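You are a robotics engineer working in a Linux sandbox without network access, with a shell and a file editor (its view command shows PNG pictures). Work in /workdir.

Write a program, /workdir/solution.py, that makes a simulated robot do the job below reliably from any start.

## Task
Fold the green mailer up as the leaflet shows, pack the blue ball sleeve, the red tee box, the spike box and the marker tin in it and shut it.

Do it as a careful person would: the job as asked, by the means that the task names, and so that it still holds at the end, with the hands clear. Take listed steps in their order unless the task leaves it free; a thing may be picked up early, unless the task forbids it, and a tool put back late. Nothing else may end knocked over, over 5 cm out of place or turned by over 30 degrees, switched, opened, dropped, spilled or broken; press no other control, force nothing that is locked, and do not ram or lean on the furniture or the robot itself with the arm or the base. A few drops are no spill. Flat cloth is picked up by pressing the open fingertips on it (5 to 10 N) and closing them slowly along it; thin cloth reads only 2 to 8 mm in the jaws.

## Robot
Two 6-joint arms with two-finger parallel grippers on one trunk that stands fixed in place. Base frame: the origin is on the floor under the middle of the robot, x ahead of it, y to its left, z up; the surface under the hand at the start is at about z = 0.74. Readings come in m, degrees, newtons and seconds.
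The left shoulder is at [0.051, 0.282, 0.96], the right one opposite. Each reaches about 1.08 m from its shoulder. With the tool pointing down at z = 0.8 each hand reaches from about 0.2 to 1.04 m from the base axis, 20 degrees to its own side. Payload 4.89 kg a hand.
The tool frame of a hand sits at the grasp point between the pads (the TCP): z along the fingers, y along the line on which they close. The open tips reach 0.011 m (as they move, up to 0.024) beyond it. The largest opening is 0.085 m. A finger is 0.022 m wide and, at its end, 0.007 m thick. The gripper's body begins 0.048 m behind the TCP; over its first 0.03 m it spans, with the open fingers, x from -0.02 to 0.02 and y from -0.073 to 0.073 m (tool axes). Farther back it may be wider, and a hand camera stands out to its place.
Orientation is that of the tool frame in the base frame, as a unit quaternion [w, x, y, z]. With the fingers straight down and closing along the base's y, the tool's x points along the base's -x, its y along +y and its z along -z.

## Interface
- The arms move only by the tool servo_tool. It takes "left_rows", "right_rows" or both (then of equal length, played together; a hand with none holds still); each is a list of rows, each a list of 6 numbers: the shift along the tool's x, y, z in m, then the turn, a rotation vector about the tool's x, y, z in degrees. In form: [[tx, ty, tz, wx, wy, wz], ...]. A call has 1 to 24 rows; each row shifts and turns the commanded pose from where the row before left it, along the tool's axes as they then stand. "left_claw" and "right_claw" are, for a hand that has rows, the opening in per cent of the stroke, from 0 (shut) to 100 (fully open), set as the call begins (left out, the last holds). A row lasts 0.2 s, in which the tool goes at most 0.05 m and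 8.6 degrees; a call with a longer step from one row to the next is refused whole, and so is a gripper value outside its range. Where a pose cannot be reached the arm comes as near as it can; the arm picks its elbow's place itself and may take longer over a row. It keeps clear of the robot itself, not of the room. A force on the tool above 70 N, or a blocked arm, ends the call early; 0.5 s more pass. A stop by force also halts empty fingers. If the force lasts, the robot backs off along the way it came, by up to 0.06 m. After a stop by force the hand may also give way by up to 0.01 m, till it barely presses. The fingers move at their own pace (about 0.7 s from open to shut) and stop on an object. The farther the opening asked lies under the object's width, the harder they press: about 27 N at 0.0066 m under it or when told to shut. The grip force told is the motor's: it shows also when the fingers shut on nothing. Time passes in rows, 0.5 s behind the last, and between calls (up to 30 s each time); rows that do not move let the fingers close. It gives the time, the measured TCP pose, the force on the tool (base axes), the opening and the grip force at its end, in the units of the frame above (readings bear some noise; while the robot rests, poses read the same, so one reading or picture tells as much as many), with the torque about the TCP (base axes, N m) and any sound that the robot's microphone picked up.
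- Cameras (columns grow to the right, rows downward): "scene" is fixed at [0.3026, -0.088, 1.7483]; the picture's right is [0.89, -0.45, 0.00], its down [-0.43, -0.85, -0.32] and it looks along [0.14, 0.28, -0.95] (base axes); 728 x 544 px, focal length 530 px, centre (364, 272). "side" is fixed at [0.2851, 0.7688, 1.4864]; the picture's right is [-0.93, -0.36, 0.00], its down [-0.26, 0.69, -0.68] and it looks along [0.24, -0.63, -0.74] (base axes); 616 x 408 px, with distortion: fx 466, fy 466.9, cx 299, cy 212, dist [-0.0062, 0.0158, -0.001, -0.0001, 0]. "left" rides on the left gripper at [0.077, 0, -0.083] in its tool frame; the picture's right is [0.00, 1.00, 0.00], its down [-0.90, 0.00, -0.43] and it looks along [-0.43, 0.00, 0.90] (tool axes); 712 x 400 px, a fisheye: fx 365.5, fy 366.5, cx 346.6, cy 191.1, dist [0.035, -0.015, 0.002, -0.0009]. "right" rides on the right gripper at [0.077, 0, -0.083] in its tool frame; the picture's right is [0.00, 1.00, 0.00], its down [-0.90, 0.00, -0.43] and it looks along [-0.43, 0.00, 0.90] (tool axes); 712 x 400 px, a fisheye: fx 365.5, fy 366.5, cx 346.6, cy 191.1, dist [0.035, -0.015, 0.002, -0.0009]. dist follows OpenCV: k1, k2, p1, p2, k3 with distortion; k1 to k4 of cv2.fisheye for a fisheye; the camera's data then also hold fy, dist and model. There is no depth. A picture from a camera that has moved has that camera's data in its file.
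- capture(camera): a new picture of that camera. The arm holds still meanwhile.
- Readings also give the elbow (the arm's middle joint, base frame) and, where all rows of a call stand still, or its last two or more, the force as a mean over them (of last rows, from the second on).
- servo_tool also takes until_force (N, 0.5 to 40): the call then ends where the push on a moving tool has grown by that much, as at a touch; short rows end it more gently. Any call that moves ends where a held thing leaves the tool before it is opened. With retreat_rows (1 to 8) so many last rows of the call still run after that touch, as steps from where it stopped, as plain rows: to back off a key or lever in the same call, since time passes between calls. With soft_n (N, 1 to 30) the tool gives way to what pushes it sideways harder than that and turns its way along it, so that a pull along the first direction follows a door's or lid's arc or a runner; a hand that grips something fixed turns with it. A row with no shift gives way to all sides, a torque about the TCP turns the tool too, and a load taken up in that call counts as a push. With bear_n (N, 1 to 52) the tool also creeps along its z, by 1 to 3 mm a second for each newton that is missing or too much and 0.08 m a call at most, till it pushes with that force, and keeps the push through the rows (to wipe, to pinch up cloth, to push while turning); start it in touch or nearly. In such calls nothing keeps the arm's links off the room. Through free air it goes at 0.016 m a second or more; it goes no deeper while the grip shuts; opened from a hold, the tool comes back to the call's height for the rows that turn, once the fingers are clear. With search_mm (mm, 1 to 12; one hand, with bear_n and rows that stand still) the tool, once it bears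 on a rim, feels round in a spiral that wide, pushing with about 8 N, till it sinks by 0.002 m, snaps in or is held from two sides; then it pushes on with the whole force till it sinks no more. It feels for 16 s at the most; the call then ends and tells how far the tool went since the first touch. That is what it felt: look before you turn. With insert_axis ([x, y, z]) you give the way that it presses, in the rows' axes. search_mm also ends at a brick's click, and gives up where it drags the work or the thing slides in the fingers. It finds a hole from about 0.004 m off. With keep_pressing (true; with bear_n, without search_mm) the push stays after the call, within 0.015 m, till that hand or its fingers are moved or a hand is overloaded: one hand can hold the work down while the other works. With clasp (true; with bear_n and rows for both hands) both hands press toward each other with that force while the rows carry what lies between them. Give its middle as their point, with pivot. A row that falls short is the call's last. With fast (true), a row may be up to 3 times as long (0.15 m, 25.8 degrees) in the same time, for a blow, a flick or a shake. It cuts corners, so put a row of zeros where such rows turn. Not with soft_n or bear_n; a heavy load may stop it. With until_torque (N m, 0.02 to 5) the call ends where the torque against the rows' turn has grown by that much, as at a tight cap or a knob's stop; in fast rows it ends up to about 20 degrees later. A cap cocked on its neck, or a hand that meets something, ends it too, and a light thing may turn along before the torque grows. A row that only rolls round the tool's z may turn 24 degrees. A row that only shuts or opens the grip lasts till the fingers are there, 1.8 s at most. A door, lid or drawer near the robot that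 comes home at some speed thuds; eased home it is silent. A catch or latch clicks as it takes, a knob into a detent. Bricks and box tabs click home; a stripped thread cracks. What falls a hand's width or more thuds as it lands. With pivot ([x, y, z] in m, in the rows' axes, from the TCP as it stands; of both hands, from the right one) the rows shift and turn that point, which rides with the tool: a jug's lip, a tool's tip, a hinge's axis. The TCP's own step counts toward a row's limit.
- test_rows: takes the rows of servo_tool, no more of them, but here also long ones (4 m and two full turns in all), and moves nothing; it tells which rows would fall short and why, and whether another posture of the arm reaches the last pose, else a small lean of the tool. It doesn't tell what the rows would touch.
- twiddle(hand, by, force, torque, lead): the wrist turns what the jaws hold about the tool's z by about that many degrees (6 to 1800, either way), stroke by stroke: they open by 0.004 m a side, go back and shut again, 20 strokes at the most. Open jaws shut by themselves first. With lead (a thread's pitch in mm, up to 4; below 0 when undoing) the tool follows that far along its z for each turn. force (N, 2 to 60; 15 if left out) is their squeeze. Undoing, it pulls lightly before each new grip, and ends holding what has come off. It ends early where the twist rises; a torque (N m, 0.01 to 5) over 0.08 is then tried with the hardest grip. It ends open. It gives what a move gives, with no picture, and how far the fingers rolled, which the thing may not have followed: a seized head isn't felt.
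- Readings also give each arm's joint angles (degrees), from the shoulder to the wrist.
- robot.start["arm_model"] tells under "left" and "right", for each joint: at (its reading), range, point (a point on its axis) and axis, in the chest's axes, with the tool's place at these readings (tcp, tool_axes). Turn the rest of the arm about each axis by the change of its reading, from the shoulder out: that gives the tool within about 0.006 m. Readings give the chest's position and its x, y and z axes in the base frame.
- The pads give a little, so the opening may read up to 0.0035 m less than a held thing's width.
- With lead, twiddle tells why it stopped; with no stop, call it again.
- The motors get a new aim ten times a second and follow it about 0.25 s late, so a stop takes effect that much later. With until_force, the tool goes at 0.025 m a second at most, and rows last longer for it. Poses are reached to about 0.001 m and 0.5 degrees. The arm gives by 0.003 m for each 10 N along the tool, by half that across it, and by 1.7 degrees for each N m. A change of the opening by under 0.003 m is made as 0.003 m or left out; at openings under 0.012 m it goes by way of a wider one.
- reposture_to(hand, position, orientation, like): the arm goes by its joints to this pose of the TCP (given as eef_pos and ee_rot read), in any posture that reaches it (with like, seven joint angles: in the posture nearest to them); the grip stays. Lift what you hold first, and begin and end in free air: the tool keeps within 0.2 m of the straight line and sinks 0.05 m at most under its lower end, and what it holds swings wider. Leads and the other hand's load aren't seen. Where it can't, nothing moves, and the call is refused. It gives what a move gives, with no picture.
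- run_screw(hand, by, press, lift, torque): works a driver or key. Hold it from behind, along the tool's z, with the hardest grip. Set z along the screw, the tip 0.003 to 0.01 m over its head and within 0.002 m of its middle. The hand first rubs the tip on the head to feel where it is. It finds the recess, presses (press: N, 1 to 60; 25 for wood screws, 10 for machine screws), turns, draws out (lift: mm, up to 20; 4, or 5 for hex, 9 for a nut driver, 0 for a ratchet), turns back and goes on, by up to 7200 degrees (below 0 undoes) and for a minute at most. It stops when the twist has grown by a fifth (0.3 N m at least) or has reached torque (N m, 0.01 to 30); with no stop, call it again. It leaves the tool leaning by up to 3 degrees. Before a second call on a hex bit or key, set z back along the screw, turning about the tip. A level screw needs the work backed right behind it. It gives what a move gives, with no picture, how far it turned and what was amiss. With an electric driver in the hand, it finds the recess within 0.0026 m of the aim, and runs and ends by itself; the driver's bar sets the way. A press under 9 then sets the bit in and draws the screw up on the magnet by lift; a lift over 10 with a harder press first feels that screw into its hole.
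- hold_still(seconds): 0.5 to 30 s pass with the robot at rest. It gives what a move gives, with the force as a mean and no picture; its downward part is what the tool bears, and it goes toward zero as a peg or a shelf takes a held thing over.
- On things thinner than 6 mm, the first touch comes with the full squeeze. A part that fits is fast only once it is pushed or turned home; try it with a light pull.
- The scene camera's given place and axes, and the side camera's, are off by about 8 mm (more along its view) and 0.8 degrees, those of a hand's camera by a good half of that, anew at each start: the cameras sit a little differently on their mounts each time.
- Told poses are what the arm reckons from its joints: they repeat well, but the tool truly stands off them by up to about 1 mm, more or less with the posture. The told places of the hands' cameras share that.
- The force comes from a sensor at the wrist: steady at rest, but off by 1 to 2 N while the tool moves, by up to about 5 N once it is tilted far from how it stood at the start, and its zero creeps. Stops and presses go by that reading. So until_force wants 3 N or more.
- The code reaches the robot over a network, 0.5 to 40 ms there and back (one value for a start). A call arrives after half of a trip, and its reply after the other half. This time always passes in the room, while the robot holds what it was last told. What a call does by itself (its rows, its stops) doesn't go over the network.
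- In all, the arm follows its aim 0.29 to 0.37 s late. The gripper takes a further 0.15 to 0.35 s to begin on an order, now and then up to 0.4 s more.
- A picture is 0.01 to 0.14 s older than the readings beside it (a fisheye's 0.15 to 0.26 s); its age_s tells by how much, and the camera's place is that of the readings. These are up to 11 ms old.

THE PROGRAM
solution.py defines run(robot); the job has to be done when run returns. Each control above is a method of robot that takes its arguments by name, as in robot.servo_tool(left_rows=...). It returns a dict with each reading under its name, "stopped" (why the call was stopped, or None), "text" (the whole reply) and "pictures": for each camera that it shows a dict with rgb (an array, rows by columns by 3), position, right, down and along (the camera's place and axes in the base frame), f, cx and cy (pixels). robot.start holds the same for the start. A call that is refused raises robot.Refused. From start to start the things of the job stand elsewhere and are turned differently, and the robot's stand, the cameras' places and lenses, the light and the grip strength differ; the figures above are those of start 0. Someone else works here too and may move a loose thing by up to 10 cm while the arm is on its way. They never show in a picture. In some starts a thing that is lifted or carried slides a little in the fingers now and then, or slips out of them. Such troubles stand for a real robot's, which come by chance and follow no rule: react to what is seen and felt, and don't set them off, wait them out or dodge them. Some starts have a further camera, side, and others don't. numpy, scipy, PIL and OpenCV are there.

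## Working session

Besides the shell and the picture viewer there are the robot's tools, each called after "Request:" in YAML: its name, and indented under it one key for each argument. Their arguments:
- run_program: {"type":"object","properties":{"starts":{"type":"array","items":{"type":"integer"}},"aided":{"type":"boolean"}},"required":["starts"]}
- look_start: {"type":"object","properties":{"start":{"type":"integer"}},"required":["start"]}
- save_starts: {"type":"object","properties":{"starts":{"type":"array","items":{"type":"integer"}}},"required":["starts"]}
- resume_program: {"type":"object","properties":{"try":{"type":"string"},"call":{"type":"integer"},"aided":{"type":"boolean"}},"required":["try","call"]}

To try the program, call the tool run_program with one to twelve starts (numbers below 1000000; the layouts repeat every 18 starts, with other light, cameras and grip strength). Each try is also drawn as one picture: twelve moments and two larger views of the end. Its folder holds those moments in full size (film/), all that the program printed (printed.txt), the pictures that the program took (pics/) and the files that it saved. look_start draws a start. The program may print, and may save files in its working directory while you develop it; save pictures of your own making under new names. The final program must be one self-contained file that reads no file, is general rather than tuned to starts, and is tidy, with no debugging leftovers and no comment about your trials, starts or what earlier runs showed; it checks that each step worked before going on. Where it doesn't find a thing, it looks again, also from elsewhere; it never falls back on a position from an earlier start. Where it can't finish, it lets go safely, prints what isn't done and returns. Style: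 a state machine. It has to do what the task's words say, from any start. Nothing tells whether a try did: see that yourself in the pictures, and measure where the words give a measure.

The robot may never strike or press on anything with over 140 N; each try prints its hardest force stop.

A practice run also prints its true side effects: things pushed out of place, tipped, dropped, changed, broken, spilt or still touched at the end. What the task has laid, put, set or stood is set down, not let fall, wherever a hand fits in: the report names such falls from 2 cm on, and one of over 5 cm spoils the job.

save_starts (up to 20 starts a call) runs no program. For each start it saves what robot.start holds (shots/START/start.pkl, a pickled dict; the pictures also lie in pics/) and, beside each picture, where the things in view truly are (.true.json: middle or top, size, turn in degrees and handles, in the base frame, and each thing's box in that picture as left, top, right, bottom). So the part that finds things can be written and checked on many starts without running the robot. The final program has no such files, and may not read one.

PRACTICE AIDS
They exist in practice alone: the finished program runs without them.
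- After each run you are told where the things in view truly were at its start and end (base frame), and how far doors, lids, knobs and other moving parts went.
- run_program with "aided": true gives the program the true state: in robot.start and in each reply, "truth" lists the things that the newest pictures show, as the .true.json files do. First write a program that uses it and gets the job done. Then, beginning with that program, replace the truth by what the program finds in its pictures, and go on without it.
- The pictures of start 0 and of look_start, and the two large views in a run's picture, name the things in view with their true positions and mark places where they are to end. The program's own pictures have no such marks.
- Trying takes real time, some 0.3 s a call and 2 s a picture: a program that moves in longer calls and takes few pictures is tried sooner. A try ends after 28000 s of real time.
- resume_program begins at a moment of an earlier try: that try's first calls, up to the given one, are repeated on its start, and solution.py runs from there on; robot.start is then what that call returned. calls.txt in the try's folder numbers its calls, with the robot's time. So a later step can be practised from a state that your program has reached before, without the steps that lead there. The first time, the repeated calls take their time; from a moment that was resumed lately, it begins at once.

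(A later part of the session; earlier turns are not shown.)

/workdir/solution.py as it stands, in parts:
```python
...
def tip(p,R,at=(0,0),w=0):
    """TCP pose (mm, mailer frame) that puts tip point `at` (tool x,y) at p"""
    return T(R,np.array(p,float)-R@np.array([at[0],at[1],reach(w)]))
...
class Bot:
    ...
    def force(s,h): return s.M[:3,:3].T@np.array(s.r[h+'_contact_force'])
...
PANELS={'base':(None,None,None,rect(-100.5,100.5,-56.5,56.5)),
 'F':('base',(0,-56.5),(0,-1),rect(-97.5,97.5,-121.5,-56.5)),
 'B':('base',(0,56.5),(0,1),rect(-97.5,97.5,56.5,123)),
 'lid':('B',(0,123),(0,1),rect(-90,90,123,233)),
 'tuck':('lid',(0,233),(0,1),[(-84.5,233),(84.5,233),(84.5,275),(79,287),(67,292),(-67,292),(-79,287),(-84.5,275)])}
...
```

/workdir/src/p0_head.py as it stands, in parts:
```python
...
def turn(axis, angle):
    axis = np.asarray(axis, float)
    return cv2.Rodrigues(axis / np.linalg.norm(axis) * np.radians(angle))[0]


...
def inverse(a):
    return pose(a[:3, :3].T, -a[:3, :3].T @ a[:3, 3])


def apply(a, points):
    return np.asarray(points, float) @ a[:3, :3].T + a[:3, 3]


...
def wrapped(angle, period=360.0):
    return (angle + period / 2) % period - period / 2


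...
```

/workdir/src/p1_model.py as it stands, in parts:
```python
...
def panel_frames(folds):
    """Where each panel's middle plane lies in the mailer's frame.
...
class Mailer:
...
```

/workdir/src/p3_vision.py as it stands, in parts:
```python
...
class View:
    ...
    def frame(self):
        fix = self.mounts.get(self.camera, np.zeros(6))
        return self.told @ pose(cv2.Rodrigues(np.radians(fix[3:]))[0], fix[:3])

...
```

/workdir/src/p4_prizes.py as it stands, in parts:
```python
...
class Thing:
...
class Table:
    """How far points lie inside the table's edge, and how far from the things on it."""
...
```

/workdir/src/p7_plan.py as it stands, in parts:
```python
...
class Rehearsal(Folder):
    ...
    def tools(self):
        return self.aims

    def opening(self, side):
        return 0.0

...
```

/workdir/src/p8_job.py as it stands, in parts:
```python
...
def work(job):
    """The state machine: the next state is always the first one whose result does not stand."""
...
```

View /workdir/v/a.png

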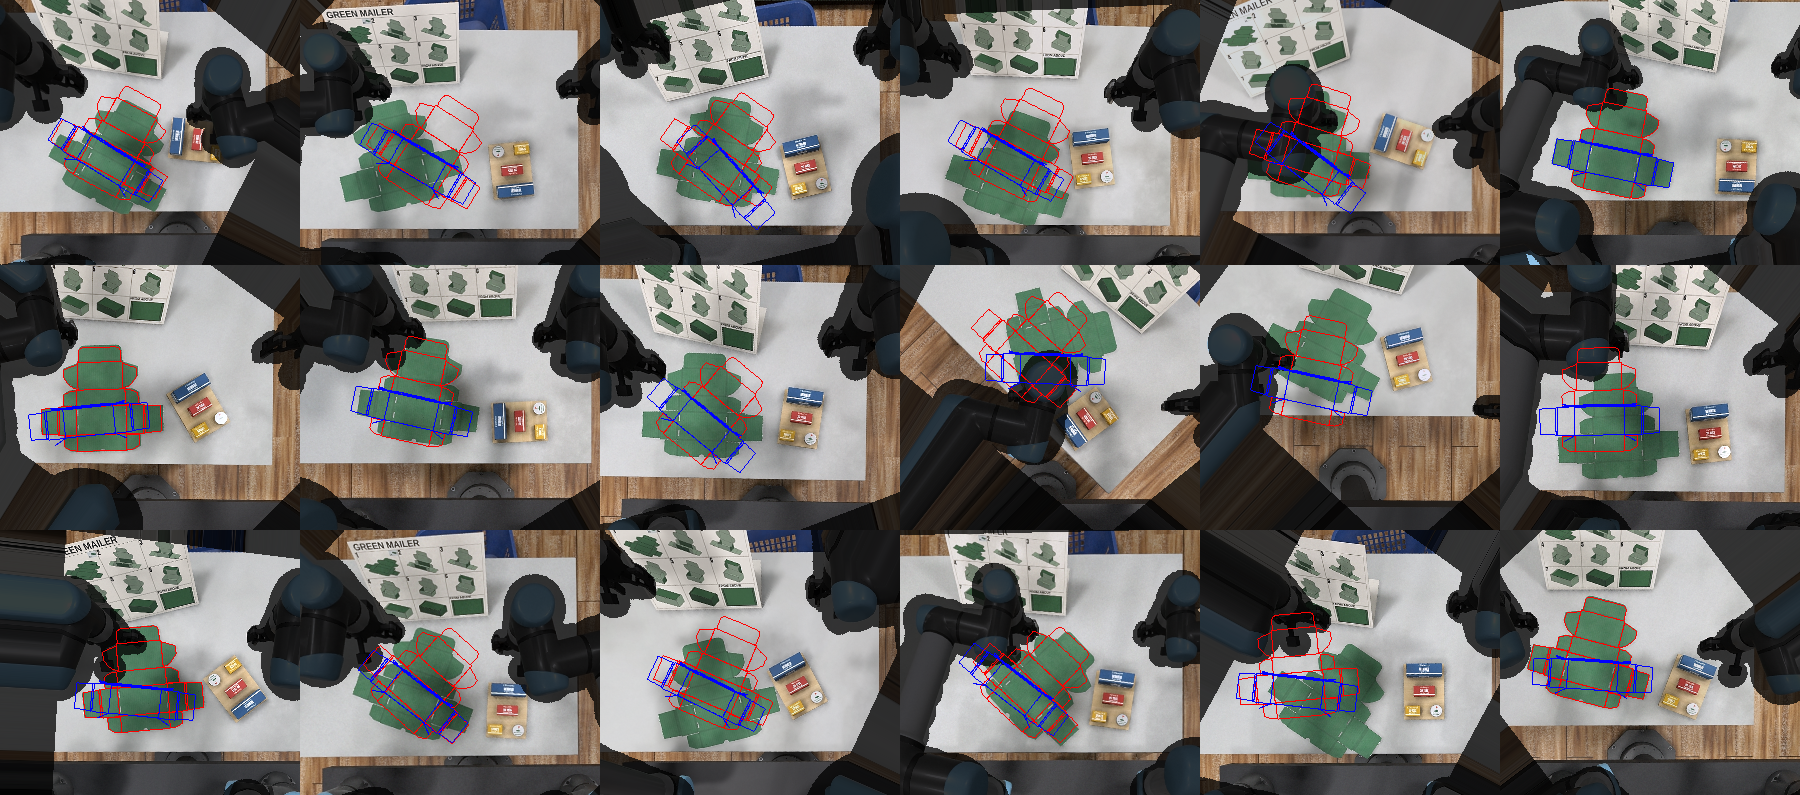

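```bash
cd /workdir; df -h /workdir | tail -1; free -g | head -2; ls runs/046_start9/pics | head -8; head -5 runs/046_start9/calls.txt | cut -c1-200; cat > dev/shim.py <<'EOF'


# ================= dev shim =================
import os, pickle, builtins, time, traceback, glob
TN={'back wall':'back','front wall':'front','lid':'lid','tuck flap':'tuck'}
for _h in ('left','right'): TN.update({_h+' lid wing':_h+' wing',_h+' back ear':_h+' back ear',_h+' front ear':_h+' front ear',_h+' outer wall':_h+' outer',_h+' wall top':_h+' rim',_h+' inner wall':_h+' inner'})
PN={SLEEVE.name:'blue ball sleeve',TEES.name:'red tee box',SPIKES.name:'spike box',TIN.name:'marker tin'}
def short(n): return ''.join(w[0].upper() if w in('left','right') else w[:2] for w in n.split())
def true_mailer(tr):
    t=tr['green mailer']; m=Mailer(t['centre'][0]*1000,t['centre'][1]*1000,t['yaw'],{v:tr['green mailer '+k]['now'] for k,v in TN.items() if 'green mailer '+k in tr})
    P=[];Q=[]
    for k,v in TN.items():
        if 'green mailer '+k in tr and ('wall' in k or k in('lid','tuck flap')) and 'pivot' in tr['green mailer '+k]:
            par,c,_,_=PANELS[v]; P.append((par,c)); Q.append(np.array(tr['green mailer '+k]['pivot'][:2])*1000)
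    if P:
        F=panel_frames(m.folds); A=np.array([apply(F[par],[*c,0])[:2] for par,c in P]+[[0,0]]); B=np.array(Q+[[m.x,m.y]])
        ok=np.linalg.norm(apply(m.frame,np.c_[A,0*A[:,0]])[:,:2]-B,axis=1)<2.5
        A,B=A[ok],B[ok]
        if ok.sum()>3:
            a,b=A-A.mean(0),B-B.mean(0); yaw=np.degrees(np.arctan2((a[:,0]*b[:,1]-a[:,1]*b[:,0]).sum(),(a*b).sum()))
            c=B.mean(0)-turn((0,0,1),yaw)[:2,:2]@A.mean(0); m=Mailer(c[0],c[1],m.yaw+np.clip(wrapped(yaw-m.yaw),-.5,.5),m.folds)
    return m
def log(*a):
    with open('log.txt','a') as f: builtins.print(*a,file=f)
def print(*a): log('!!',*a); builtins.print(*a)
def V(x): return '(%s)'%' '.join('%.1f'%v for v in x)
class Counting:
    def __init__(s,robot,n=0): s.r,s.n,s.start,s.Refused,s.truth=robot,n,robot.start,robot.Refused,{}; s.note(robot.start)
    def note(s,r): s.now={t['name']:t for t in r.get('truth',[])}; s.truth.update(s.now)
    def __getattr__(s,k):
        def f(**kw):
            r=getattr(s.r,k)(**kw); s.n+=1; s.note(r); return r
        return f
class Dev(Job):
    last={}; nv=0; state=''; expected=None
    def line(s,tag,sides):
        r=s.robot; o=[]
        for k,v in TN.items():
            t=r.now.get('green mailer '+k)
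            if t and abs(t['now']-s.last.get(v,0))>=2: o.append('%s=%.0f'%(short(v),t['now'])); s.last[v]=t['now']
        t=r.now.get('green mailer')
        if t:
            p=apply(inverse(s.frame),np.array(t['centre'])*1000); q='| %.0f %.0f %.0f y%.0f t%s'%(*p,wrapped(t['yaw']-np.degrees(np.arctan2(s.frame[1,0],s.frame[0,0]))),t.get('tilt'))
            o.append(q)
        x=[l[:170] for l in s.reading['text'].split('\n') if not l.startswith(('t:','left_','right_','chest','left joints','right joints','stops so'))]
        x=['(%s%.0f)'%(HAND[h][0],np.linalg.norm(s.force(h))) for h in HAND if h not in sides and np.linalg.norm(s.force(h))>2.5]+x
        log('#%d t%.0f'%(r.n,s.reading['t']),tag,*['%s%s F%s w%.1f'%(HAND[h][0].upper(),V(s.tip(h)),V(s.force(h)),s.opening(h)) for h in sides],*o,*x)
    def caller(s):
        return '.'.join([f.name for f in traceback.extract_stack() if f.name not in('caller','play','follow','move','go','<lambda>','wait','line')][-1:])
    def play(s,rows,openings,options):
        try: return super().play(rows,openings,options)
        finally: s.line(s.caller(),list(rows[0]))
    def views(s,cameras=CAMERAS):
        vs=super().views(cameras); s.nv+=1; os.makedirs('d',exist_ok=True)
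        pickle.dump(dict(state=s.state,call=s.robot.n,pics={v.camera:{**v.lens,'rgb':cv2.imencode('.png',v.lens['rgb'])[1]} for v in vs},tools=s.tools(),truth=dict(s.robot.truth),mounts=dict(s.mounts),
            mailer=(s.mailer.x,s.mailer.y,s.mailer.yaw,dict(s.mailer.folds)),expected=s.expected,holds=dict(s.holds)),open('d/%03d.pkl'%s.nv,'wb'))
        s.expected=None
        return vs
    def report(s,tag):
        if 'green mailer' not in s.robot.truth: log('  ',tag,'v%d'%s.nv,'%.0f %.0f %.1f'%(s.mailer.x,s.mailer.y,s.mailer.yaw),getattr(s,'seen',''),*['%s=%.0f'%(short(k),v) for k,v in s.mailer.folds.items()]); return
        t=true_mailer(s.robot.truth); m=s.mailer; d=apply(inverse(t.frame),[m.x,m.y,740])
        log('  ',tag,'v%d'%s.nv,'err',V([d[0],d[1],wrapped(m.yaw-t.yaw)]),getattr(s,'seen',''),*['%s=%.0f/%.0f'%(short(k),m.folds.get(k,0),v) for k,v in t.folds.items() if abs(v-m.folds.get(k,0))>5])
        if TRUTH:
            s.mailer=Mailer(t.x,t.y,t.yaw,{k:t.folds.get(k,0) for k in m.folds}); s.frame=s.mailer.frame
    def sight(s,*a):
        r=super().sight(*a); s.seen='seen %.2f'%r[1]; return r
    def look(s,expected=None):
        s.expected=expected or {}
        try: super().look(expected)
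        finally: s.report('LOOK')
    def chart(s,view):
        s.report('CHART'); super().chart(view); log('   mounts',{k:V(v) for k,v in s.mounts.items()},[(p.name,round(p.x),round(p.y),round(p.yaw),p.base) for p in [s.board,*s.places.values()]])
        np.savez_compressed('table.npz',inside=s.table.inside.astype(np.float16),room=s.table.room.astype(np.float16))
    def carry(s,goal): log('   CARRY to %.0f %.0f %.0f far %d'%(goal.x,goal.y,goal.yaw,s.far_hand)); super().carry(goal)
    def prize_line(s,tag,p):
        t=s.robot.truth.get(PN[p.name])
        if t: log('  ',tag,p.name,V(apply(inverse(s.frame),np.array(t['centre'])*1000)),'yaw',round(wrapped(t['yaw']-s.mailer.yaw,180)),'tilt',t.get('tilt'))
    def pick(s,p):
        super().pick(p); q=s.places[p.name]; log('   PICKED',p.name,V(apply(inverse(s.frame),(q.x,q.y,740))),round(wrapped(q.yaw-s.mailer.yaw,180)),q.base); s.prize_line('TRUE',p)
    def put(s,p):
        super().put(p)
        if DUMP_PUT: s.views(('scene','right'))
        s.prize_line('PUT',p)
    def nudge(s,*a):
        super().nudge(*a)
        if DUMP_PUT: s.views(('scene','right'))
        for p in PRIZES:
            if p.name in s.made: s.prize_line('NUDGED',p)
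    def save(s):
        pickle.dump(dict(n=s.robot.n,truth=s.robot.truth,aims=s.aims,holds=s.holds,frame=s.frame,mounts=s.mounts,made=s.made,far=s.far_hand,nv=s.nv,mailer=vars(s.mailer),
            places={k:vars(v) for k,v in s.places.items()},board=s.board and vars(s.board)),open('s%04d.pkl'%s.robot.n,'wb'))
    def load(s,d,n):
        q=pickle.load(open('%s/s%04d.pkl'%(d,n),'rb')); s.robot.n=n; s.robot.truth={**q['truth'],**s.robot.truth}
        s.aims,s.holds,s.frame,s.mounts,s.made,s.far_hand,s.nv=(q[k] for k in('aims','holds','frame','mounts','made','far','nv'))
        s.mailer=Mailer(**q['mailer']); s.places={k:Thing(**v) for k,v in q['places'].items()}; s.board=Thing(**q['board'])
        z=np.load(d+'/table.npz'); s.table=Table.__new__(Table); s.table.inside,s.table.room=z['inside'].astype(float),z['room'].astype(float)
        np.savez_compressed('table.npz',**z)
class Quit(BaseException): pass
def run(robot):
    job=Dev(Counting(robot)); fails=[0]
    if RESUME: job.load(glob.glob('/workdir/runs/%s'%RESUME[0])[0],RESUME[1])
    def wrap(name,action):
        def f(h):
            if h is job:
                job.state=name; log('=====',name,'#%d'%job.robot.n,'t%.0f'%job.reading['t']); job.save()
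                if name==STOP or fails[0]>=MAXFAIL: raise Quit
            action(h)
        return f
    for name,st in STATES.items(): st.action=wrap(name,st.action)
    rec=job.recover
    def recover(n): fails[0]+=1; log('===== RECOVER',n); rec(n)
    job.recover=recover
    try:
        if 'HOOK' in globals(): HOOK(job)
        work(job)
    except Quit: pass
    except Exception: log(traceback.format_exc()); raise
    log('END t%.0f'%job.reading['t'])
EOF
cat > dev/mk.sh <<'EOF'
#!/bin/bash
# usage: mk.sh "TRUTH=1; STOP='x'" [extra files]
cd /workdir; o="$1"; shift
cat src/p[0-8]*.py dev/shim.py > solution.py; echo "TRUTH=0; STOP=None; MAXFAIL=99; RESUME=None; DUMP_PUT=0" >> solution.py; echo "$o" >> solution.py
for f in "$@"; do cat $f >> solution.py; done
python3 -m py_compile solution.py
EOF
dev/mk.sh "TRUTH=1; MAXFAIL=2; STOP='fold the left back ear'"; python -m pyflakes solution.py 2>/dev/null | head
```

```text
/dev/vda        252G  2.1G   80G   3% /
               total        used        free      shared  buff/cache   available
Mem:               3           0           3           0           0           3
000_left.json
000_left.png
000_right.json
000_right.png
000_scene.json
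000_scene.png
000_side.json
000_side.png
1 1.6 s servo_tool
2 1.7 s capture
3 1.7 s capture
4 1.7 s capture
5 4.7 s servo_tool
```

Request:
run_program:
  starts: [3,9,19]
  aided: true

```text
start 3: the program ran to its end; ended at 142 s after 115 calls; force stops 0; side effects: none; picture: runs/049_start3/film.png
truly, at the start (base frame, m): green mailer middle [0.351, 0.211, 0.741], turned -108.0 degrees; blue ball sleeve middle [0.539, -0.109, 0.772], turned -82.0 degrees; green mailer inside top [0.355, 0.209, 0.743], turned -108.0 degrees; red tee box middle [0.462, -0.12, 0.76], turned -82.0 degrees; spike box middle [0.38, -0.085, 0.762], turned -82.0 degrees; marker tin middle [0.392, -0.176, 0.759], turned -82.0 degrees; green mailer left lid wing middle [0.556, 0.263, 0.741], turned to 0.0 degrees (shut 90.0, open 0.0); prize goods board middle [0.462, -0.12, 0.744], turned -82.0 degrees; green mailer left back ear middle [0.474, 0.299, 0.741], turned to 0.0 degrees (shut 90.0, open 0.0); mailer leaflet middle [0.879, 0.145, 0.873], turned -91.0 degrees; green mailer tuck flap middle [0.601, 0.128, 0.741], turned to -0.0 degrees (shut 90.0, open 0.0); green mailer right lid wing middle [0.484, 0.046, 0.741], turned to 0.0 degrees (shut 90.0, open 0.0); green mailer left inner wall middle [0.416, 0.408, 0.741], turned to 0.0 degrees (shut 90.0, open 0.0); green mailer lid middle [0.52, 0.154, 0.741], turned to -0.0 degrees (shut 90.0, open 0.0); green mailer left wall top middle [0.405, 0.373, 0.741], turned to 0.0 degrees (shut 90.0, open 0.0); green mailer left outer wall middle [0.393, 0.338, 0.741], turned to -0.0 degrees (shut 90.0, open 0.0)
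truly, at the end (base frame, m): green mailer middle [0.455, 0.218, 0.742], turned -118.0 degrees; blue ball sleeve middle [0.539, -0.109, 0.772], turned -82.0 degrees; green mailer inside top [0.458, 0.216, 0.743], turned -118.0 degrees; red tee box middle [0.462, -0.12, 0.76], turned -82.0 degrees; spike box middle [0.38, -0.085, 0.762], turned -82.0 degrees; marker tin middle [0.392, -0.176, 0.759], turned -82.0 degrees; green mailer right inner wall middle [0.357, 0.035, 0.742], turned to -0.0 degrees (shut 90.0, open 0.0); green mailer left inner wall middle [0.552, 0.401, 0.742], turned to -0.0 degrees (shut 90.0, open 0.0); green mailer left wall top middle [0.535, 0.369, 0.742], turned to -0.1 degrees (shut 90.0, open 0.0); green mailer right wall top middle [0.374, 0.067, 0.742], turned to -0.0 degrees (shut 90.0, open 0.0); green mailer left outer wall middle [0.518, 0.337, 0.742], turned to 0.0 degrees (shut 90.0, open 0.0); green mailer right outer wall middle [0.391, 0.099, 0.742], turned to 0.0 degrees (shut 90.0, open 0.0); green mailer left front ear middle [0.434, 0.368, 0.742], turned to -0.0 degrees (shut 90.0, open 0.0); green mailer right front ear middle [0.319, 0.152, 0.742], turned to 0.0 degrees (shut 90.0, open 0.0); green mailer right back ear middle [0.475, 0.068, 0.742], turned to 0.1 degrees (shut 90.0, open 0.0); green mailer left back ear middle [0.59, 0.284, 0.742], turned to 0.1 degrees (shut 90.0, open 0.0)
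truly, parts that move: green mailer left lid wing turns from 90 (shut) to 0 (open) degrees: 0 at the start, 0 to 0.1 on the way, 0.1 at the end; green mailer left back ear turns from 90 (shut) to 0 (open) degrees: 0 at the start, 0 to 0.1 on the way, 0.1 at the end; green mailer tuck flap turns from 90 (shut) to 0 (open) degrees: -0 at the start, -0 to -0 on the way, -0 at the end; green mailer right lid wing turns from 90 (shut) to 0 (open) degrees: 0 at the start, 0 to 0.2 on the way, 0.2 at the end; green mailer left inner wall turns from 90 (shut) to 0 (open) degrees: 0 at the start, 0 to 0 on the way, -0 at the end; green mailer lid turns from 90 (shut) to 0 (open) degrees: -0 at the start, -0 to 0.2 on the way, 0.1 at the end; green mailer left wall top turns from 90 (shut) to 0 (open) degrees: 0 at the start, -0.1 to 0 on the way, -0.1 at the end; green mailer left outer wall turns from 90 (shut) to 0 (open) degrees: -0 at the start, -0 to 0.1 on the way, 0 at the end
crease the back: the edge slips off the finger
crease the back: the edge slips off the finger

start 9: the program ran to its end; ended at 30 s after 29 calls; force stops 0; side effects: none; picture: runs/049_start9/film.png
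truly, at the start (base frame, m): green mailer middle [0.772, 0.101, 0.741], turned -166.0 degrees; blue ball sleeve middle [0.442, -0.01, 0.772], turned 36.0 degrees; green mailer inside top [0.773, 0.097, 0.743], turned -166.0 degrees; red tee box middle [0.488, -0.073, 0.76], turned 36.0 degrees; spike box middle [0.498, -0.161, 0.762], turned 36.0 degrees; marker tin middle [0.571, -0.107, 0.759], turned 36.0 degrees; green mailer right front ear middle [0.631, 0.156, 0.741], turned to -0.0 degrees (shut 90.0, open 0.0); green mailer right inner wall middle [0.571, 0.049, 0.741], turned to 0.0 degrees (shut 90.0, open 0.0); green mailer right wall top middle [0.606, 0.058, 0.741], turned to 0.0 degrees (shut 90.0, open 0.0); green mailer right outer wall middle [0.641, 0.067, 0.741], turned to -0.0 degrees (shut 90.0, open 0.0); green mailer front wall middle [0.749, 0.188, 0.741], turned to 0.0 degrees (shut 90.0, open 0.0); green mailer right back ear middle [0.675, -0.016, 0.741], turned to 0.0 degrees (shut 90.0, open 0.0); prize goods board middle [0.488, -0.073, 0.744], turned 36.0 degrees; green mailer back wall middle [0.794, 0.013, 0.741], turned to -0.0 degrees (shut 90.0, open 0.0); green mailer right lid wing middle [0.706, -0.101, 0.741], turned to 0.0 degrees (shut 90.0, open 0.0); green mailer left front ear middle [0.868, 0.217, 0.741], turned to -0.0 degrees (shut 90.0, open 0.0)
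truly, at the end (base frame, m): green mailer middle [0.772, 0.101, 0.741], turned -166.0 degrees; blue ball sleeve middle [0.442, -0.01, 0.772], turned 36.0 degrees; green mailer inside top [0.773, 0.097, 0.743], turned -166.0 degrees; red tee box middle [0.488, -0.073, 0.76], turned 36.0 degrees; spike box middle [0.498, -0.161, 0.762], turned 36.0 degrees; marker tin middle [0.571, -0.107, 0.759], turned 36.0 degrees; green mailer right front ear middle [0.631, 0.156, 0.741], turned to -0.0 degrees (shut 90.0, open 0.0); green mailer right wall top middle [0.606, 0.058, 0.741], turned to 0.0 degrees (shut 90.0, open 0.0); green mailer right outer wall middle [0.641, 0.067, 0.741], turned to -0.0 degrees (shut 90.0, open 0.0); green mailer right inner wall middle [0.571, 0.049, 0.741], turned to 0.0 degrees (shut 90.0, open 0.0); green mailer left outer wall middle [0.902, 0.134, 0.741], turned to -0.0 degrees (shut 90.0, open 0.0); green mailer left back ear middle [0.912, 0.045, 0.741], turned to 0.0 degrees (shut 90.0, open 0.0); green mailer left wall top middle [0.938, 0.143, 0.741], turned to 0.0 degrees (shut 90.0, open 0.0); green mailer left inner wall middle [0.973, 0.153, 0.741], turned to 0.0 degrees (shut 90.0, open 0.0); green mailer right back ear middle [0.675, -0.016, 0.741], turned to 0.0 degrees (shut 90.0, open 0.0); green mailer front wall middle [0.749, 0.188, 0.741], turned to 0.0 degrees (shut 90.0, open 0.0)
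truly, parts that move: green mailer right front ear turns from 90 (shut) to 0 (open) degrees: -0 at the start, -0 to -0 on the way, -0 at the end; green mailer right inner wall turns from 90 (shut) to 0 (open) degrees: 0 at the start, 0 to 0 on the way, 0 at the end; green mailer right wall top turns from 90 (shut) to 0 (open) degrees: 0 at the start, 0 to 0 on the way, 0 at the end; green mailer right outer wall turns from 90 (shut) to 0 (open) degrees: -0 at the start, -0 to -0 on the way, -0 at the end; green mailer front wall turns from 90 (shut) to 0 (open) degrees: 0 at the start, 0 to 0 on the way, 0 at the end; green mailer right back ear turns from 90 (shut) to 0 (open) degrees: 0 at the start, 0 to 0 on the way, 0 at the end; green mailer back wall turns from 90 (shut) to 0 (open) degrees: -0 at the start, -0 to -0 on the way, -0 at the end; green mailer right lid wing turns from 90 (shut) to 0 (open) degrees: 0 at the start, 0 to 0 on the way, 0 at the end
place the blank: a pose is out of reach
while recovering: a pose is out of reach
while recovering: a pose is out of reach
place the blank: a pose is out of reach
while recovering: a pose is out of reach
while recovering: a pose is out of reach

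start 19: the program ran to its end; ended at 160 s after 107 calls; force stops 0; side effects: prize box right inner is still touched; picture: runs/049_start19/film.png
truly, at the start (base frame, m): green mailer middle [0.414, 0.267, 0.741], turned -76.0 degrees; blue ball sleeve middle [0.357, -0.177, 0.772], turned 96.0 degrees; green mailer inside top [0.418, 0.268, 0.743], turned -76.0 degrees; red tee box middle [0.434, -0.168, 0.76], turned 96.0 degrees; spike box middle [0.516, -0.205, 0.762], turned 96.0 degrees; marker tin middle [0.506, -0.114, 0.759], turned 96.0 degrees; prize goods board middle [0.434, -0.168, 0.744], turned 96.0 degrees; green mailer back wall middle [0.502, 0.289, 0.741], turned to -0.0 degrees (shut 90.0, open 0.0); green mailer lid middle [0.587, 0.31, 0.741], turned to -0.0 degrees (shut 90.0, open 0.0); green mailer left lid wing middle [0.56, 0.421, 0.741], turned to 0.0 degrees (shut 90.0, open 0.0); green mailer left back ear middle [0.47, 0.407, 0.741], turned to 0.0 degrees (shut 90.0, open 0.0); green mailer right lid wing middle [0.615, 0.199, 0.741], turned to 0.0 degrees (shut 90.0, open 0.0); green mailer right back ear middle [0.53, 0.169, 0.741], turned to 0.0 degrees (shut 90.0, open 0.0); green mailer tuck flap middle [0.669, 0.331, 0.741], turned to -0.0 degrees (shut 90.0, open 0.0); green mailer left outer wall middle [0.382, 0.397, 0.741], turned to -0.0 degrees (shut 90.0, open 0.0); green mailer right outer wall middle [0.447, 0.136, 0.741], turned to -0.0 degrees (shut 90.0, open 0.0)
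truly, at the end (base frame, m): green mailer middle [0.455, 0.221, 0.742], turned -127.0 degrees; blue ball sleeve middle [0.357, -0.177, 0.772], turned 96.0 degrees; green mailer inside top [0.458, 0.219, 0.743], turned -127.0 degrees; red tee box middle [0.434, -0.168, 0.76], turned 96.0 degrees; spike box middle [0.516, -0.205, 0.762], turned 96.0 degrees; marker tin middle [0.506, -0.114, 0.759], turned 96.0 degrees; green mailer right inner wall middle [0.331, 0.055, 0.741], turned to 0.6 degrees (shut 90.0, open 0.0); green mailer right wall top middle [0.352, 0.084, 0.741], turned to -0.5 degrees (shut 90.0, open 0.0); green mailer right outer wall middle [0.374, 0.113, 0.741], turned to -0.0 degrees (shut 90.0, open 0.0); green mailer right back ear middle [0.433, 0.085, 0.773], turned to -13.0 degrees (shut 90.0, open 0.0); green mailer right front ear middle [0.33, 0.162, 0.773], turned to -14.2 degrees (shut 90.0, open 0.0); green mailer left lid wing middle [0.582, 0.269, 0.862], turned to 0.1 degrees (shut 90.0, open 0.0); green mailer right lid wing middle [0.445, 0.086, 0.862], turned to 0.2 degrees (shut 90.0, open 0.0); green mailer left front ear middle [0.476, 0.357, 0.773], turned to -14.2 degrees (shut 90.0, open 0.0); green mailer left inner wall middle [0.579, 0.387, 0.742], turned to -0.0 degrees (shut 90.0, open 0.0); green mailer left wall top middle [0.557, 0.358, 0.742], turned to 0.1 degrees (shut 90.0, open 0.0)
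truly, parts that move: green mailer back wall turns from 90 (shut) to 0 (open) degrees: -0 at the start, -0 to 148.4 on the way, 85.9 at the end; green mailer lid turns from 90 (shut) to 0 (open) degrees: -0 at the start, -25 to 8.6 on the way, -8.8 at the end; green mailer left lid wing turns from 90 (shut) to 0 (open) degrees: 0 at the start, 0 to 0.1 on the way, 0.1 at the end; green mailer left back ear turns from 90 (shut) to 0 (open) degrees: 0 at the start, 0 to 0.1 on the way, 0.1 at the end; green mailer right lid wing turns from 90 (shut) to 0 (open) degrees: 0 at the start, 0 to 0.2 on the way, 0.2 at the end; green mailer right back ear turns from 90 (shut) to 0 (open) degrees: 0 at the start, -28.4 to 0.1 on the way, -13 at the end; green mailer tuck flap turns from 90 (shut) to 0 (open) degrees: -0 at the start, -38.8 to 2.7 on the way, 1.5 at the end; green mailer left outer wall turns from 90 (shut) to 0 (open) degrees: -0 at the start, -0 to 1.3 on the way, 0.1 at the end
```

```bash
cd /workdir; cut -c1-230 runs/049_start3/log.txt | head -60; echo; cut -c1-330 runs/049_start9/log.txt | head -18
```

```text
===== survey #0 t0
#1 t3 views_from L(-449.9 514.5 1070.4) F(0.4 -0.3 -0.4) w85.2 R(449.3 -445.3 1069.4) F(1.0 -0.1 2.5) w85.2 | 351 211 741 y-108 t0
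#6 t8 views_from L(204.5 -15.3 179.9) F(-0.5 -0.7 0.0) w85.2 R(204.7 -15.9 180.2) F(0.6 0.8 2.5) w85.2 | 34 -89 1 y-18 t0
#11 t12 views_from L(140.2 0.1 190.4) F(0.4 -0.2 -0.1) w85.2 R(140.2 -0.9 190.6) F(-0.0 -0.2 0.6) w85.2 | 34 -89 1 y-18 t0
   CHART v3 err (0.0 -0.2 -0.0) 
   mounts {'scene': '(6.7 3.1 14.7 0.0 1.4 -0.8)', 'left': '(-0.6 0.7 -7.4 -0.5 -0.1 -0.1)', 'right': '(-3.7 -1.1 8.5 -0.2 0.1 0.2)'} [('board', 462, -117, 8, 0.0), ('ball sleeve', 538, -107, -82, 9), ('spike box', 379, -84, -82, 
===== place the blank #15 t13
#16 t22 cage L(166.1 71.3 80.2) F(0.0 0.1 0.7) w0.0 R(166.7 -71.8 80.7) F(-0.4 0.3 1.2) w0.0 | -0 -0 1 y0 t0
   LOOK v4 err (0.0 -0.9 -0.2) seen 0.93
#21 t24 cage L(161.8 65.8 0.4) F(0.5 0.3 0.3) w0.0 R(160.7 -66.2 0.4) F(-0.2 0.5 0.5) w0.0 | -0 -0 1 y0 t0
   CARRY to 453 219 -117 far -1
#22 t27 carry L(160.9 66.0 0.9) F(0.8 -0.2 0.4) w0.0 R(161.3 -66.1 0.5) F(0.8 -0.8 -0.4) w0.0 | 1 -3 2 y1 t0
#23 t28 cage L(166.8 71.1 79.9) F(0.0 -0.1 -0.5) w0.0 R(166.8 -71.7 81.0) F(-0.3 0.4 0.3) w0.0 | 0 -2 2 y1 t0
   LOOK v5 err (0.1 -0.7 -0.3) seen 0.92
===== crease the back #27 t30
#28 t36 crease_back R(20.3 94.0 100.5) F(-0.4 1.1 1.5) w0.0 L(25.6 -142.5 70.4) F(0.2 0.2 -0.3) w0.0 | -0 0 2 y0 t0
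   LOOK v6 err (0.0 -0.9 -0.2) seen 0.98
#33 t39 hold R(20.4 94.1 100.7) F(-0.8 1.1 1.5) w0.0 | -0 0 2 y0 t0
#34 t40 press R(20.1 94.1 12.0) F(-0.4 1.0 1.8) w0.0 | -0 0 2 y0 t0
#35 t41 press R(20.0 94.6 6.0) F(2.0 -0.5 10.1) w0.0 | -0 0 2 y0 t0
#36 t42 press R(19.9 94.6 5.8) F(3.5 -1.2 16.8) w0.0 | -0 0 2 y0 t0
#37 t44 press R(19.9 94.6 5.7) F(4.2 -1.6 19.1) w0.0 | -0 0 2 y0 t0
#38 t45 nick L(25.0 -142.6 5.7) F(0.0 0.1 0.2) w0.0 | -0 0 2 y0 t0 (r20)
#39 t46 nick L(24.5 -133.8 0.9) F(0.9 -6.0 0.4) w0.0 | -0 0 2 y0 t0 (r19)
#40 t47 nick L(24.6 -133.4 0.9) F(1.5 -7.1 0.9) w0.0 | -0 0 2 y0 t0 (r19)
#41 t50 nick L(24.6 -106.7 87.8) F(0.0 -0.4 -0.7) w0.0 | -1 1 2 y-1 t0 (r18)
#42 t51 nick L(24.8 -119.2 98.1) F(-0.3 0.0 -0.6) w0.0 | -1 1 2 y-1 t0 (r18)
#43 t52 nick L(24.4 -142.3 5.7) F(0.2 -0.1 0.3) w0.0 | -1 1 2 y-1 t0 (r18)
#44 t54 nick L(24.4 -132.9 1.0) F(0.9 -3.2 0.2) w0.0 | -1 1 2 y-1 t0 (r19)
#45 t54 nick L(24.6 -132.7 0.9) F(1.4 -7.2 0.6) w0.0 | -1 1 2 y-1 t0 (r18)
#46 t57 nick L(24.9 -106.6 87.8) F(-0.1 -0.3 -0.2) w0.0 | -1 2 2 y-1 t0 (r18)
#47 t58 nick L(24.2 -118.2 97.3) F(-0.0 -0.1 -0.3) w0.0 | -1 2 2 y-1 t0 (r18)
#48 t59 nick L(24.5 -143.5 5.7) F(0.1 -0.0 0.3) w0.0 | -1 2 2 y-1 t0 (r19)
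#49 t61 nick L(24.5 -132.6 0.9) F(0.4 -0.3 0.0) w0.0 | -1 2 2 y-1 t0 (r18)
#50 t62 nick L(24.6 -132.0 0.7) F(1.4 -6.3 0.7) w0.0 | -1 2 2 y-1 t0 (r18)
#51 t63 nick L(24.6 -132.0 0.6) F(1.2 -6.8 1.4) w0.0 | -1 2 2 y-1 t0 (r18)
#52 t66 nick L(24.6 -104.7 87.3) F(0.0 -0.6 -0.5) w0.0 | -2 3 2 y-1 t0 (r18)
#53 t66 nick L(24.9 -116.6 97.4) F(-0.1 -0.0 0.0) w0.0 | -2 3 2 y-1 t0 (r18)
!! crease the back: the edge slips off the finger
===== RECOVER crease the back
#54 t67 let_go L(25.0 -114.0 142.4) F(-0.1 -0.4 0.1) w0.0 | -2 3 2 y-1 t0 (r18)
#55 t69 let_go L(24.4 -114.5 280.5) F(-0.0 -0.3 -0.3) w0.0 | -2 3 2 y-1 t0 (r18)
#56 t70 let_go L(205.3 -114.2 279.6) F(-0.1 0.0 -0.1) w0.0 | -2 3 2 y-1 t0 (r19)
#57 t71 leave L(205.1 -114.2 279.7) F(-0.2 -0.4 -0.2) w0.0 | -2 3 2 y-1 t0 (r18)
#58 t74 leave L(204.3 -15.5 179.9) F(-0.5 -1.2 0.1) w85.2 | -2 3 2 y-1 t0 (r18)
#59 t75 let_go R(33.2 105.3 39.8) F(-1.2 0.4 1.4) w0.0 | 1 3 2 y-1 t0
#60 t77 let_go R(33.7 105.4 279.9) F(-0.3 1.0 1.7) w0.0 | 1 3 2 y-1 t0
#61 t78 let_go R(205.1 104.1 279.6) F(-1.2 0.6 1.5) w0.0 | 1 3 2 y-1 t0
#62 t79 leave R(204.9 104.3 279.4) F(-1.0 0.5 1.8) w0.0 | 1 3 2 y-1 t0
#63 t81 leave R(205.6 -15.5 180.2) F(-0.4 1.0 2.0) w85.2 | 1 3 2 y-1 t0
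#64 t82 leave L(204.4 -15.1 180.5) F(-0.3 -1.1 -0.6) w85.2 | 1 3 2 y-1 t0
#65 t82 leave L(204.4 -15.1 180.5) F(-0.2 -1.3 -0.6) w85.2 | 1 3 2 y-1 t0
#66 t83 leave R(205.5 -15.5 180.4) F(-0.4 1.3 1.8) w85.2 | 1 3 2 y-1 t0
#67 t84 leave R(205.5 -15.5 180.4) F(-0.8 1.3 1.7) w85.2 | 1 3 2 y-1 t0
   LOOK v7 err (0.2 -0.8 -0.1) seen 0.98
===== place the blank #71 t85
===== crease the back #71 t85
#72 t93 crease_back R(20.0 94.2 100.8) F(-0.9 0.1 1.0) w0.0 L(24.3 -143.1 70.0) F(0.4 -0.3 0.4) w0.0 | 0 0 2 y0 t0
   LOOK v8 err (-0.0 -0.9 -0.1) seen 0.98
#77 t95 hold R(20.1 94.4 100.5) F(-0.5 1.1 1.5) w0.0 | 0 0 2 y0 t0

===== survey #0 t0
#1 t3 views_from L(-449.9 515.7 1070.2) F(0.6 0.6 -1.9) w85.2 R(449.8 -444.8 1070.1) F(-2.8 -0.5 0.9) w85.2 | 772 101 741 y-166 t0
#6 t7 views_from L(204.3 -15.0 180.1) F(1.5 -1.1 -1.8) w85.2 R(204.0 -15.1 180.2) F(-0.1 -2.1 1.7) w85.2 | 9 122 1 y-76 t0
#11 t11 views_from L(140.6 0.4 190.3) F(0.6 -1.2 -0.2) w85.2 R(140.1 -0.2 189.8) F(0.2 -0.1 -0.2) w85.2 | 9 122 1 y-76 t0
   CHART v3 err (-1.0 1.5 0.2) 
   mounts {'scene': '(2.5 -5.6 0.1 0.4 0.0 -0.3)', 'left': '(-5.4 2.4 5.2 0.3 0.4 -0.2)', 'right': '(0.4 2.7 7.3 -0.4 -0.1 -0.1)'} [('board', 492, -74, -54, 0.0), ('ball sleeve', 446, -11, 36, 9), ('spike box', 502, -163, 36, 9), ('marker tin', 573, -106, 0, 9), ('tee box', 492, -73, 36, 9)]
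===== place the blank #15 t12
#16 t21 cage L(134.4 38.8 91.6) F(-0.4 -0.9 -0.6) w0.0 R(164.8 -54.8 89.9) F(-0.5 -0.7 -0.3) w0.0 | -0 -0 1 y-0 t0 left hand out of reach, approached as far as the arm can: row 18 (row 18: joint 3 at its end (1 is at the shoulder); short by 0.011 m and 4.0 degrees)
!! place the blank: a pose is out of reach
===== RECOVER place the blank
#17 t22 let_go L(134.1 37.9 103.9) F(-0.6 -0.5 -0.7) w0.0 | -0 -0 1 y-0 t0 left hand out of reach, approached as far as the arm can: row 1 (row 1: joint 3 at its end (1 is at the shoulder); short by 0.033 m and 0.0 degrees)
!! while recovering: a pose is out of reach
#18 t22 let_go L(132.9 37.8 116.6) F(0.1 -0.6 0.5) w0.0 | -0 -0 1 y-0 t0 left hand out of reach, approached as far as the arm can: row 1 (row 1: joint 3 at its end (1 is at the shoulder); short by 0.033 m and 0.0 degrees)
!! while recovering: a pose is out of reach
   LOOK v4 err (-1.4 0.3 0.1) seen 0.89
===== place the blank #22 t24
#23 t28 cage L(133.8 38.8 114.3) F(-0.4 -0.9 0.3) w0.0 R(165.0 -61.3 86.6) F(0.1 0.1 -0.1) w0.0 | -0 -0 1 y-0 t0 left hand out of reach, approached as far as the arm can: row 1 (row 1: joint 3 at its end (1 is at the shoulder); short by 0.017 m and 5.0 degrees)
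!! place the blank: a pose is out of reach
```

```bash
cd /workdir; cut -c1-200 runs/049_start19/log.txt
```

```text
===== survey #0 t0
#1 t3 views_from L(-450.4 515.2 1070.4) F(0.1 -0.3 0.2) w85.3 R(449.6 -445.0 1070.1) F(1.1 -1.3 -0.1) w85.3 | 414 267 741 y-76 t0
#6 t8 views_from L(205.7 -14.8 180.1) F(-0.3 -0.4 0.6) w85.3 R(205.4 -15.6 180.7) F(1.4 0.6 1.0) w85.3 | 15 -26 1 y14 t0
#11 t12 views_from L(140.0 -0.2 190.2) F(0.3 -0.1 0.1) w85.3 R(139.8 0.4 190.9) F(0.7 0.7 -0.5) w85.3 | 15 -26 1 y14 t0
   CHART v3 err (0.6 -0.7 -0.0) 
   mounts {'scene': '(2.8 -1.1 25.5 -0.2 0.6 0.4)', 'left': '(2.7 -3.3 -0.4 0.3 -0.2 -0.1)', 'right': '(1.3 2.0 1.6 -0.4 0.3 0.0)'} [('board', 433, -167, 6, 0.0), ('ball sleeve', 357, -175, -84, 9), (
===== place the blank #15 t13
#16 t21 cage L(166.9 71.3 80.2) F(0.0 -0.1 0.5) w0.0 R(166.5 -71.5 80.8) F(0.3 -0.2 0.1) w0.0 | -0 -0 1 y-0 t0
   LOOK v4 err (0.3 -1.0 -0.1) seen 0.93
#21 t24 cage L(161.3 65.1 0.2) F(0.4 -0.0 -0.2) w0.0 R(160.9 -65.5 0.8) F(0.2 -0.0 0.1) w0.0 | -0 -0 1 y-0 t0
   CARRY to 450 219 -125 far -1
#22 t28 carry L(160.6 65.0 0.3) F(0.6 -0.3 -0.2) w0.0 R(160.8 -66.2 1.1) F(0.4 0.1 -0.4) w0.0 | -0 -3 2 y-0 t0
#23 t29 cage L(166.6 71.3 80.2) F(-0.3 -0.4 -0.5) w0.0 R(167.2 -72.1 80.5) F(0.3 -0.1 -0.5) w0.0 | -0 -3 2 y-0 t0
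   LOOK v5 err (0.7 -0.5 -0.1) seen 0.89
===== crease the back #27 t30
#28 t37 crease_back R(19.9 93.7 100.5) F(0.5 0.7 -0.2) w0.0 L(24.5 -142.7 70.6) F(-0.2 0.4 -0.3) w0.0 | -0 -0 2 y-0 t0
   LOOK v6 err (0.8 -0.9 -0.1) seen 0.97
#33 t40 hold R(19.8 93.6 100.6) F(0.5 1.1 0.1) w0.0 | -0 -0 2 y-0 t0
#34 t41 press R(19.3 93.7 12.3) F(0.7 0.7 0.4) w0.0 | -0 -0 2 y-0 t0
#35 t42 press R(19.3 93.7 5.9) F(1.8 0.3 8.2) w0.0 | -0 -0 2 y-0 t0
#36 t44 press R(19.3 93.8 5.8) F(4.3 -0.6 15.3) w0.0 | -0 -0 2 y-0 t0
#37 t45 press R(19.3 93.8 5.7) F(4.7 -0.6 18.0) w0.0 | -0 -0 2 y-0 t0
#38 t46 nick L(24.1 -142.5 5.5) F(-0.0 -0.2 0.2) w0.0 | -0 -0 2 y-0 t0 (r19)
#39 t47 nick L(24.7 -134.3 1.0) F(1.0 -5.9 1.1) w0.0 | -0 -0 2 y-0 t0 (r18)
#40 t48 nick L(24.7 -134.2 1.0) F(0.9 -5.9 1.3) w0.0 | -0 -0 2 y-0 t0 (r18)
#41 t49 nick L(24.6 -133.7 1.0) F(1.9 -7.4 1.6) w0.0 | -0 1 2 y-0 t0 (r18)
#42 t52 nick L(24.0 -106.2 87.7) F(0.2 -0.3 0.2) w0.0 | -1 2 2 y-0 t0 (r17)
#43 t53 nick L(24.4 -118.5 97.8) F(-0.1 0.1 -0.3) w0.0 | -1 2 2 y-0 t0 (r18)
#44 t54 nick L(24.4 -143.0 5.4) F(-0.1 -0.3 0.3) w0.0 | -1 2 2 y-0 t0 (r17)
#45 t56 nick L(24.4 -133.1 0.7) F(0.4 -1.7 0.3) w0.0 | -1 2 2 y-0 t0 (r18)
#46 t57 nick L(24.4 -133.0 0.5) F(1.5 -6.5 1.3) w0.0 | -1 2 2 y-0 t0 (r18)
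#47 t58 nick L(24.4 -132.9 0.5) F(2.7 -9.3 1.8) w0.0 | -1 2 2 y-0 t0 (r17)
#48 t61 nick L(25.0 -108.8 87.9) F(3.0 -11.3 4.1) w0.0 ba=25 fr=10 | -2 9 26 y-0 t25 (r18)
#49 t64 nick L(24.4 -146.7 150.0) F(-0.1 -0.1 0.3) w0.0 ba=12 fr=1 | -2 4 14 y-0 t12 (r16)
#50 t68 scoop L(24.8 -86.7 18.8) F(0.1 -0.1 0.1) w64.0 | -2 4 12 y-0 t11 (r17)
#51 t70 scoop L(24.9 20.8 149.4) F(-0.6 -1.6 -0.4) w64.0 ba=63 fr=5 | -1 33 52 y-0 t63 (r17)
#52 t72 grip L(24.9 5.2 140.1) F(1.8 -1.8 0.7) w3.2 ba=68 fr=2 | -1 38 54 y-0 t68 (r17)
#54 t76 crease_back L(24.7 -37.4 99.4) F(-0.9 2.1 1.4) w3.2 ba=33 fr=55 | -2 11 33 y-0 t33 (r17)
#55 t78 crease_back R(130.2 73.8 127.5) F(1.0 1.2 0.0) w0.0 | -1 10 33 y-0 t33
#56 t80 crease_back L(24.9 -57.0 37.0) F(-0.8 -0.1 3.7) w2.7 ba=30 fr=90 | -2 -0 2 y1 t0
#57 t81 hold R(30.1 17.6 100.9) F(0.9 1.7 -0.1) w0.0 | -2 -1 2 y1 t0 (l8)
#58 t83 press R(29.5 17.6 14.7) F(0.6 2.0 0.5) w0.0 | -2 -1 2 y1 t0 (l4)
#59 t84 press R(29.7 17.6 8.4) F(1.3 0.9 7.3) w0.0 | -2 -1 1 y1 t0 (l4)
#60 t85 press R(29.7 17.6 8.2) F(4.7 0.8 15.9) w0.0 | -2 -1 1 y1 t0 (l7)
#61 t88 release L(24.9 -57.1 43.4) F(0.6 -1.0 0.2) w64.8 fr=62 | -2 -1 1 y1 t0 (r16)
#62 t90 leave L(24.9 -79.0 112.2) F(-0.1 -0.4 -0.2) w64.8 fr=50 | -2 -1 1 y1 t0 (r16)
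#63 t92 leave L(204.8 -15.3 180.1) F(-0.3 -0.5 0.5) w85.3 | -3 0 1 y1 t0 (r16)
   LOOK v7 err (1.0 -0.2 0.0) seen 0.96
===== raise the front wall #67 t93
#68 t99 raise_front L(30.1 -31.2 38.6) F(-0.1 -4.8 1.8) w0.0 fr=135 | -0 2 1 y-1 t0 (r16)
#69 t100 raise_front L(30.2 -20.3 30.2) F(-0.5 -8.1 17.2) w0.0 fr=146 Lfrea=-24 Rfrea=-24 | -1 5 1 y-2 t0 (r15)
#70 t102 raise_front R(194.8 -0.1 101.6) F(0.7 0.6 -0.2) w85.3 fr=149 Lfrea=-28 Rfrea=-28 | -1 5 1 y-2 t0 (l13)
   LOOK v8 err (0.9 0.3 -0.0) seen 0.98 Lfrea=-35/-29
#75 t105 hold R(194.7 -0.0 100.9) F(0.2 0.5 -0.2) w85.3 | -0 0 1 y0 t0 (l13)
#76 t107 press R(195.1 -0.5 9.9) F(0.1 -0.2 0.2) w85.3 | -0 0 1 y0 t0 (l13)
#77 t108 press R(194.2 -0.4 4.7) F(3.7 0.6 14.2) w85.5 | -0 0 1 y0 t0 (l12)
#78 t109 press R(194.2 -0.4 4.5) F(5.5 0.5 22.0) w85.5 | -0 0 1 y0 t0 (l12)
#80 t112 raise_front L(30.2 -78.6 54.8) F(0.0 0.4 0.4) w0.0 fr=88 Lfrea=-14 Rfrea=-14 | -1 1 2 y-1 t0 (r23)
#81 t113 leave L(30.0 -88.7 135.4) F(-0.3 -0.1 -0.2) w0.0 | -1 1 2 y-1 t0 (r22)
#82 t116 leave L(205.1 -14.8 180.0) F(-0.5 -0.6 0.4) w85.3 | -1 1 2 y-1 t0 (r23)
   LOOK v9 err (1.1 -0.8 -0.0) seen 0.89
===== raise the back wall #86 t118
#87 t121 scoop L(9.9 241.3 81.0) F(0.1 -0.2 0.4) w64.5 | -0 0 2 y-0 t0 (r22)
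#88 t124 scoop L(10.1 48.9 209.8) F(-0.6 1.0 0.1) w64.5 ba=77 li=9 tu=3 | -0 0 2 y0 t0 (r23)
#89 t126 grip L(10.2 60.6 209.0) F(-0.5 1.2 0.5) w2.7 ba=84 tu=-1 | 0 -1 2 y0 t0 (r22)
#90 t128 raise_back L(10.3 -89.8 141.1) F(2.5 1.5 3.5) w2.7 tu=-39 | -0 0 2 y-0 t0 (r22)
#91 t130 raise_back R(65.1 33.8 43.4) F(-0.2 0.8 -0.1) w0.0 ba=137 Rbaea=-4 | 1 -0 1 y-0 t0 (l4)
#92 t132 raise_back R(65.0 21.8 31.8) F(4.1 13.9 21.1) w0.0 L(10.7 -63.3 161.0) F(1.2 -8.2 8.7) w2.7 ba=143 li=-16 Rbaea=-10 | -1 -1 1 y0 t0
#94 t143 raise_back R(64.8 27.8 107.3) F(0.4 0.2 -0.7) w0.0 L(10.5 -80.4 152.4) F(-0.7 -0.5 2.6) w2.7 li=-7 tu=-29 Rbaea=-16 | 0 -1 2 y-0 t0
#95 t146 hold R(195.3 -0.4 101.3) F(0.1 0.5 0.2) w85.3 | -0 0 2 y-0 t0
#96 t147 press R(194.8 -0.3 10.0) F(0.3 0.2 -0.4) w85.3 | -0 0 2 y-0 t0
#97 t149 press R(194.7 -0.3 4.6) F(4.5 -0.2 16.4) w85.5 | -0 0 2 y-0 t0
#98 t150 press R(194.7 -0.3 4.5) F(5.3 -0.2 20.1) w85.5 | -0 0 2 y-0 t0
#99 t151 press R(194.7 -0.3 4.5) F(6.1 -0.1 22.2) w85.5 | -0 0 2 y-0 t0
#100 t153 raise_back L(9.8 50.1 209.0) F(-0.8 -0.3 2.3) w2.7 ba=98 tu=2 Rbaea=-13 | -0 0 2 y-0 t0 (r23)
#101 t156 release L(9.9 50.1 211.9) F(0.4 -0.5 0.2) w50.0 ba=92 | -0 0 1 y-0 t0 (r23)
#102 t157 leave L(190.3 49.8 256.4) F(0.1 -0.3 0.1) w50.0 ba=86 | -0 0 2 y-0 t0 (r24)
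#103 t159 leave L(205.6 -15.2 179.6) F(-0.4 -1.2 1.0) w84.8 | -0 0 2 y-0 t0 (r24)
   LOOK v10 err (1.2 -0.6 0.0) seen 0.89 Lbaea=-12/0
===== place the tray #107 t160
===== fold the left back ear #107 t160
END t160
```

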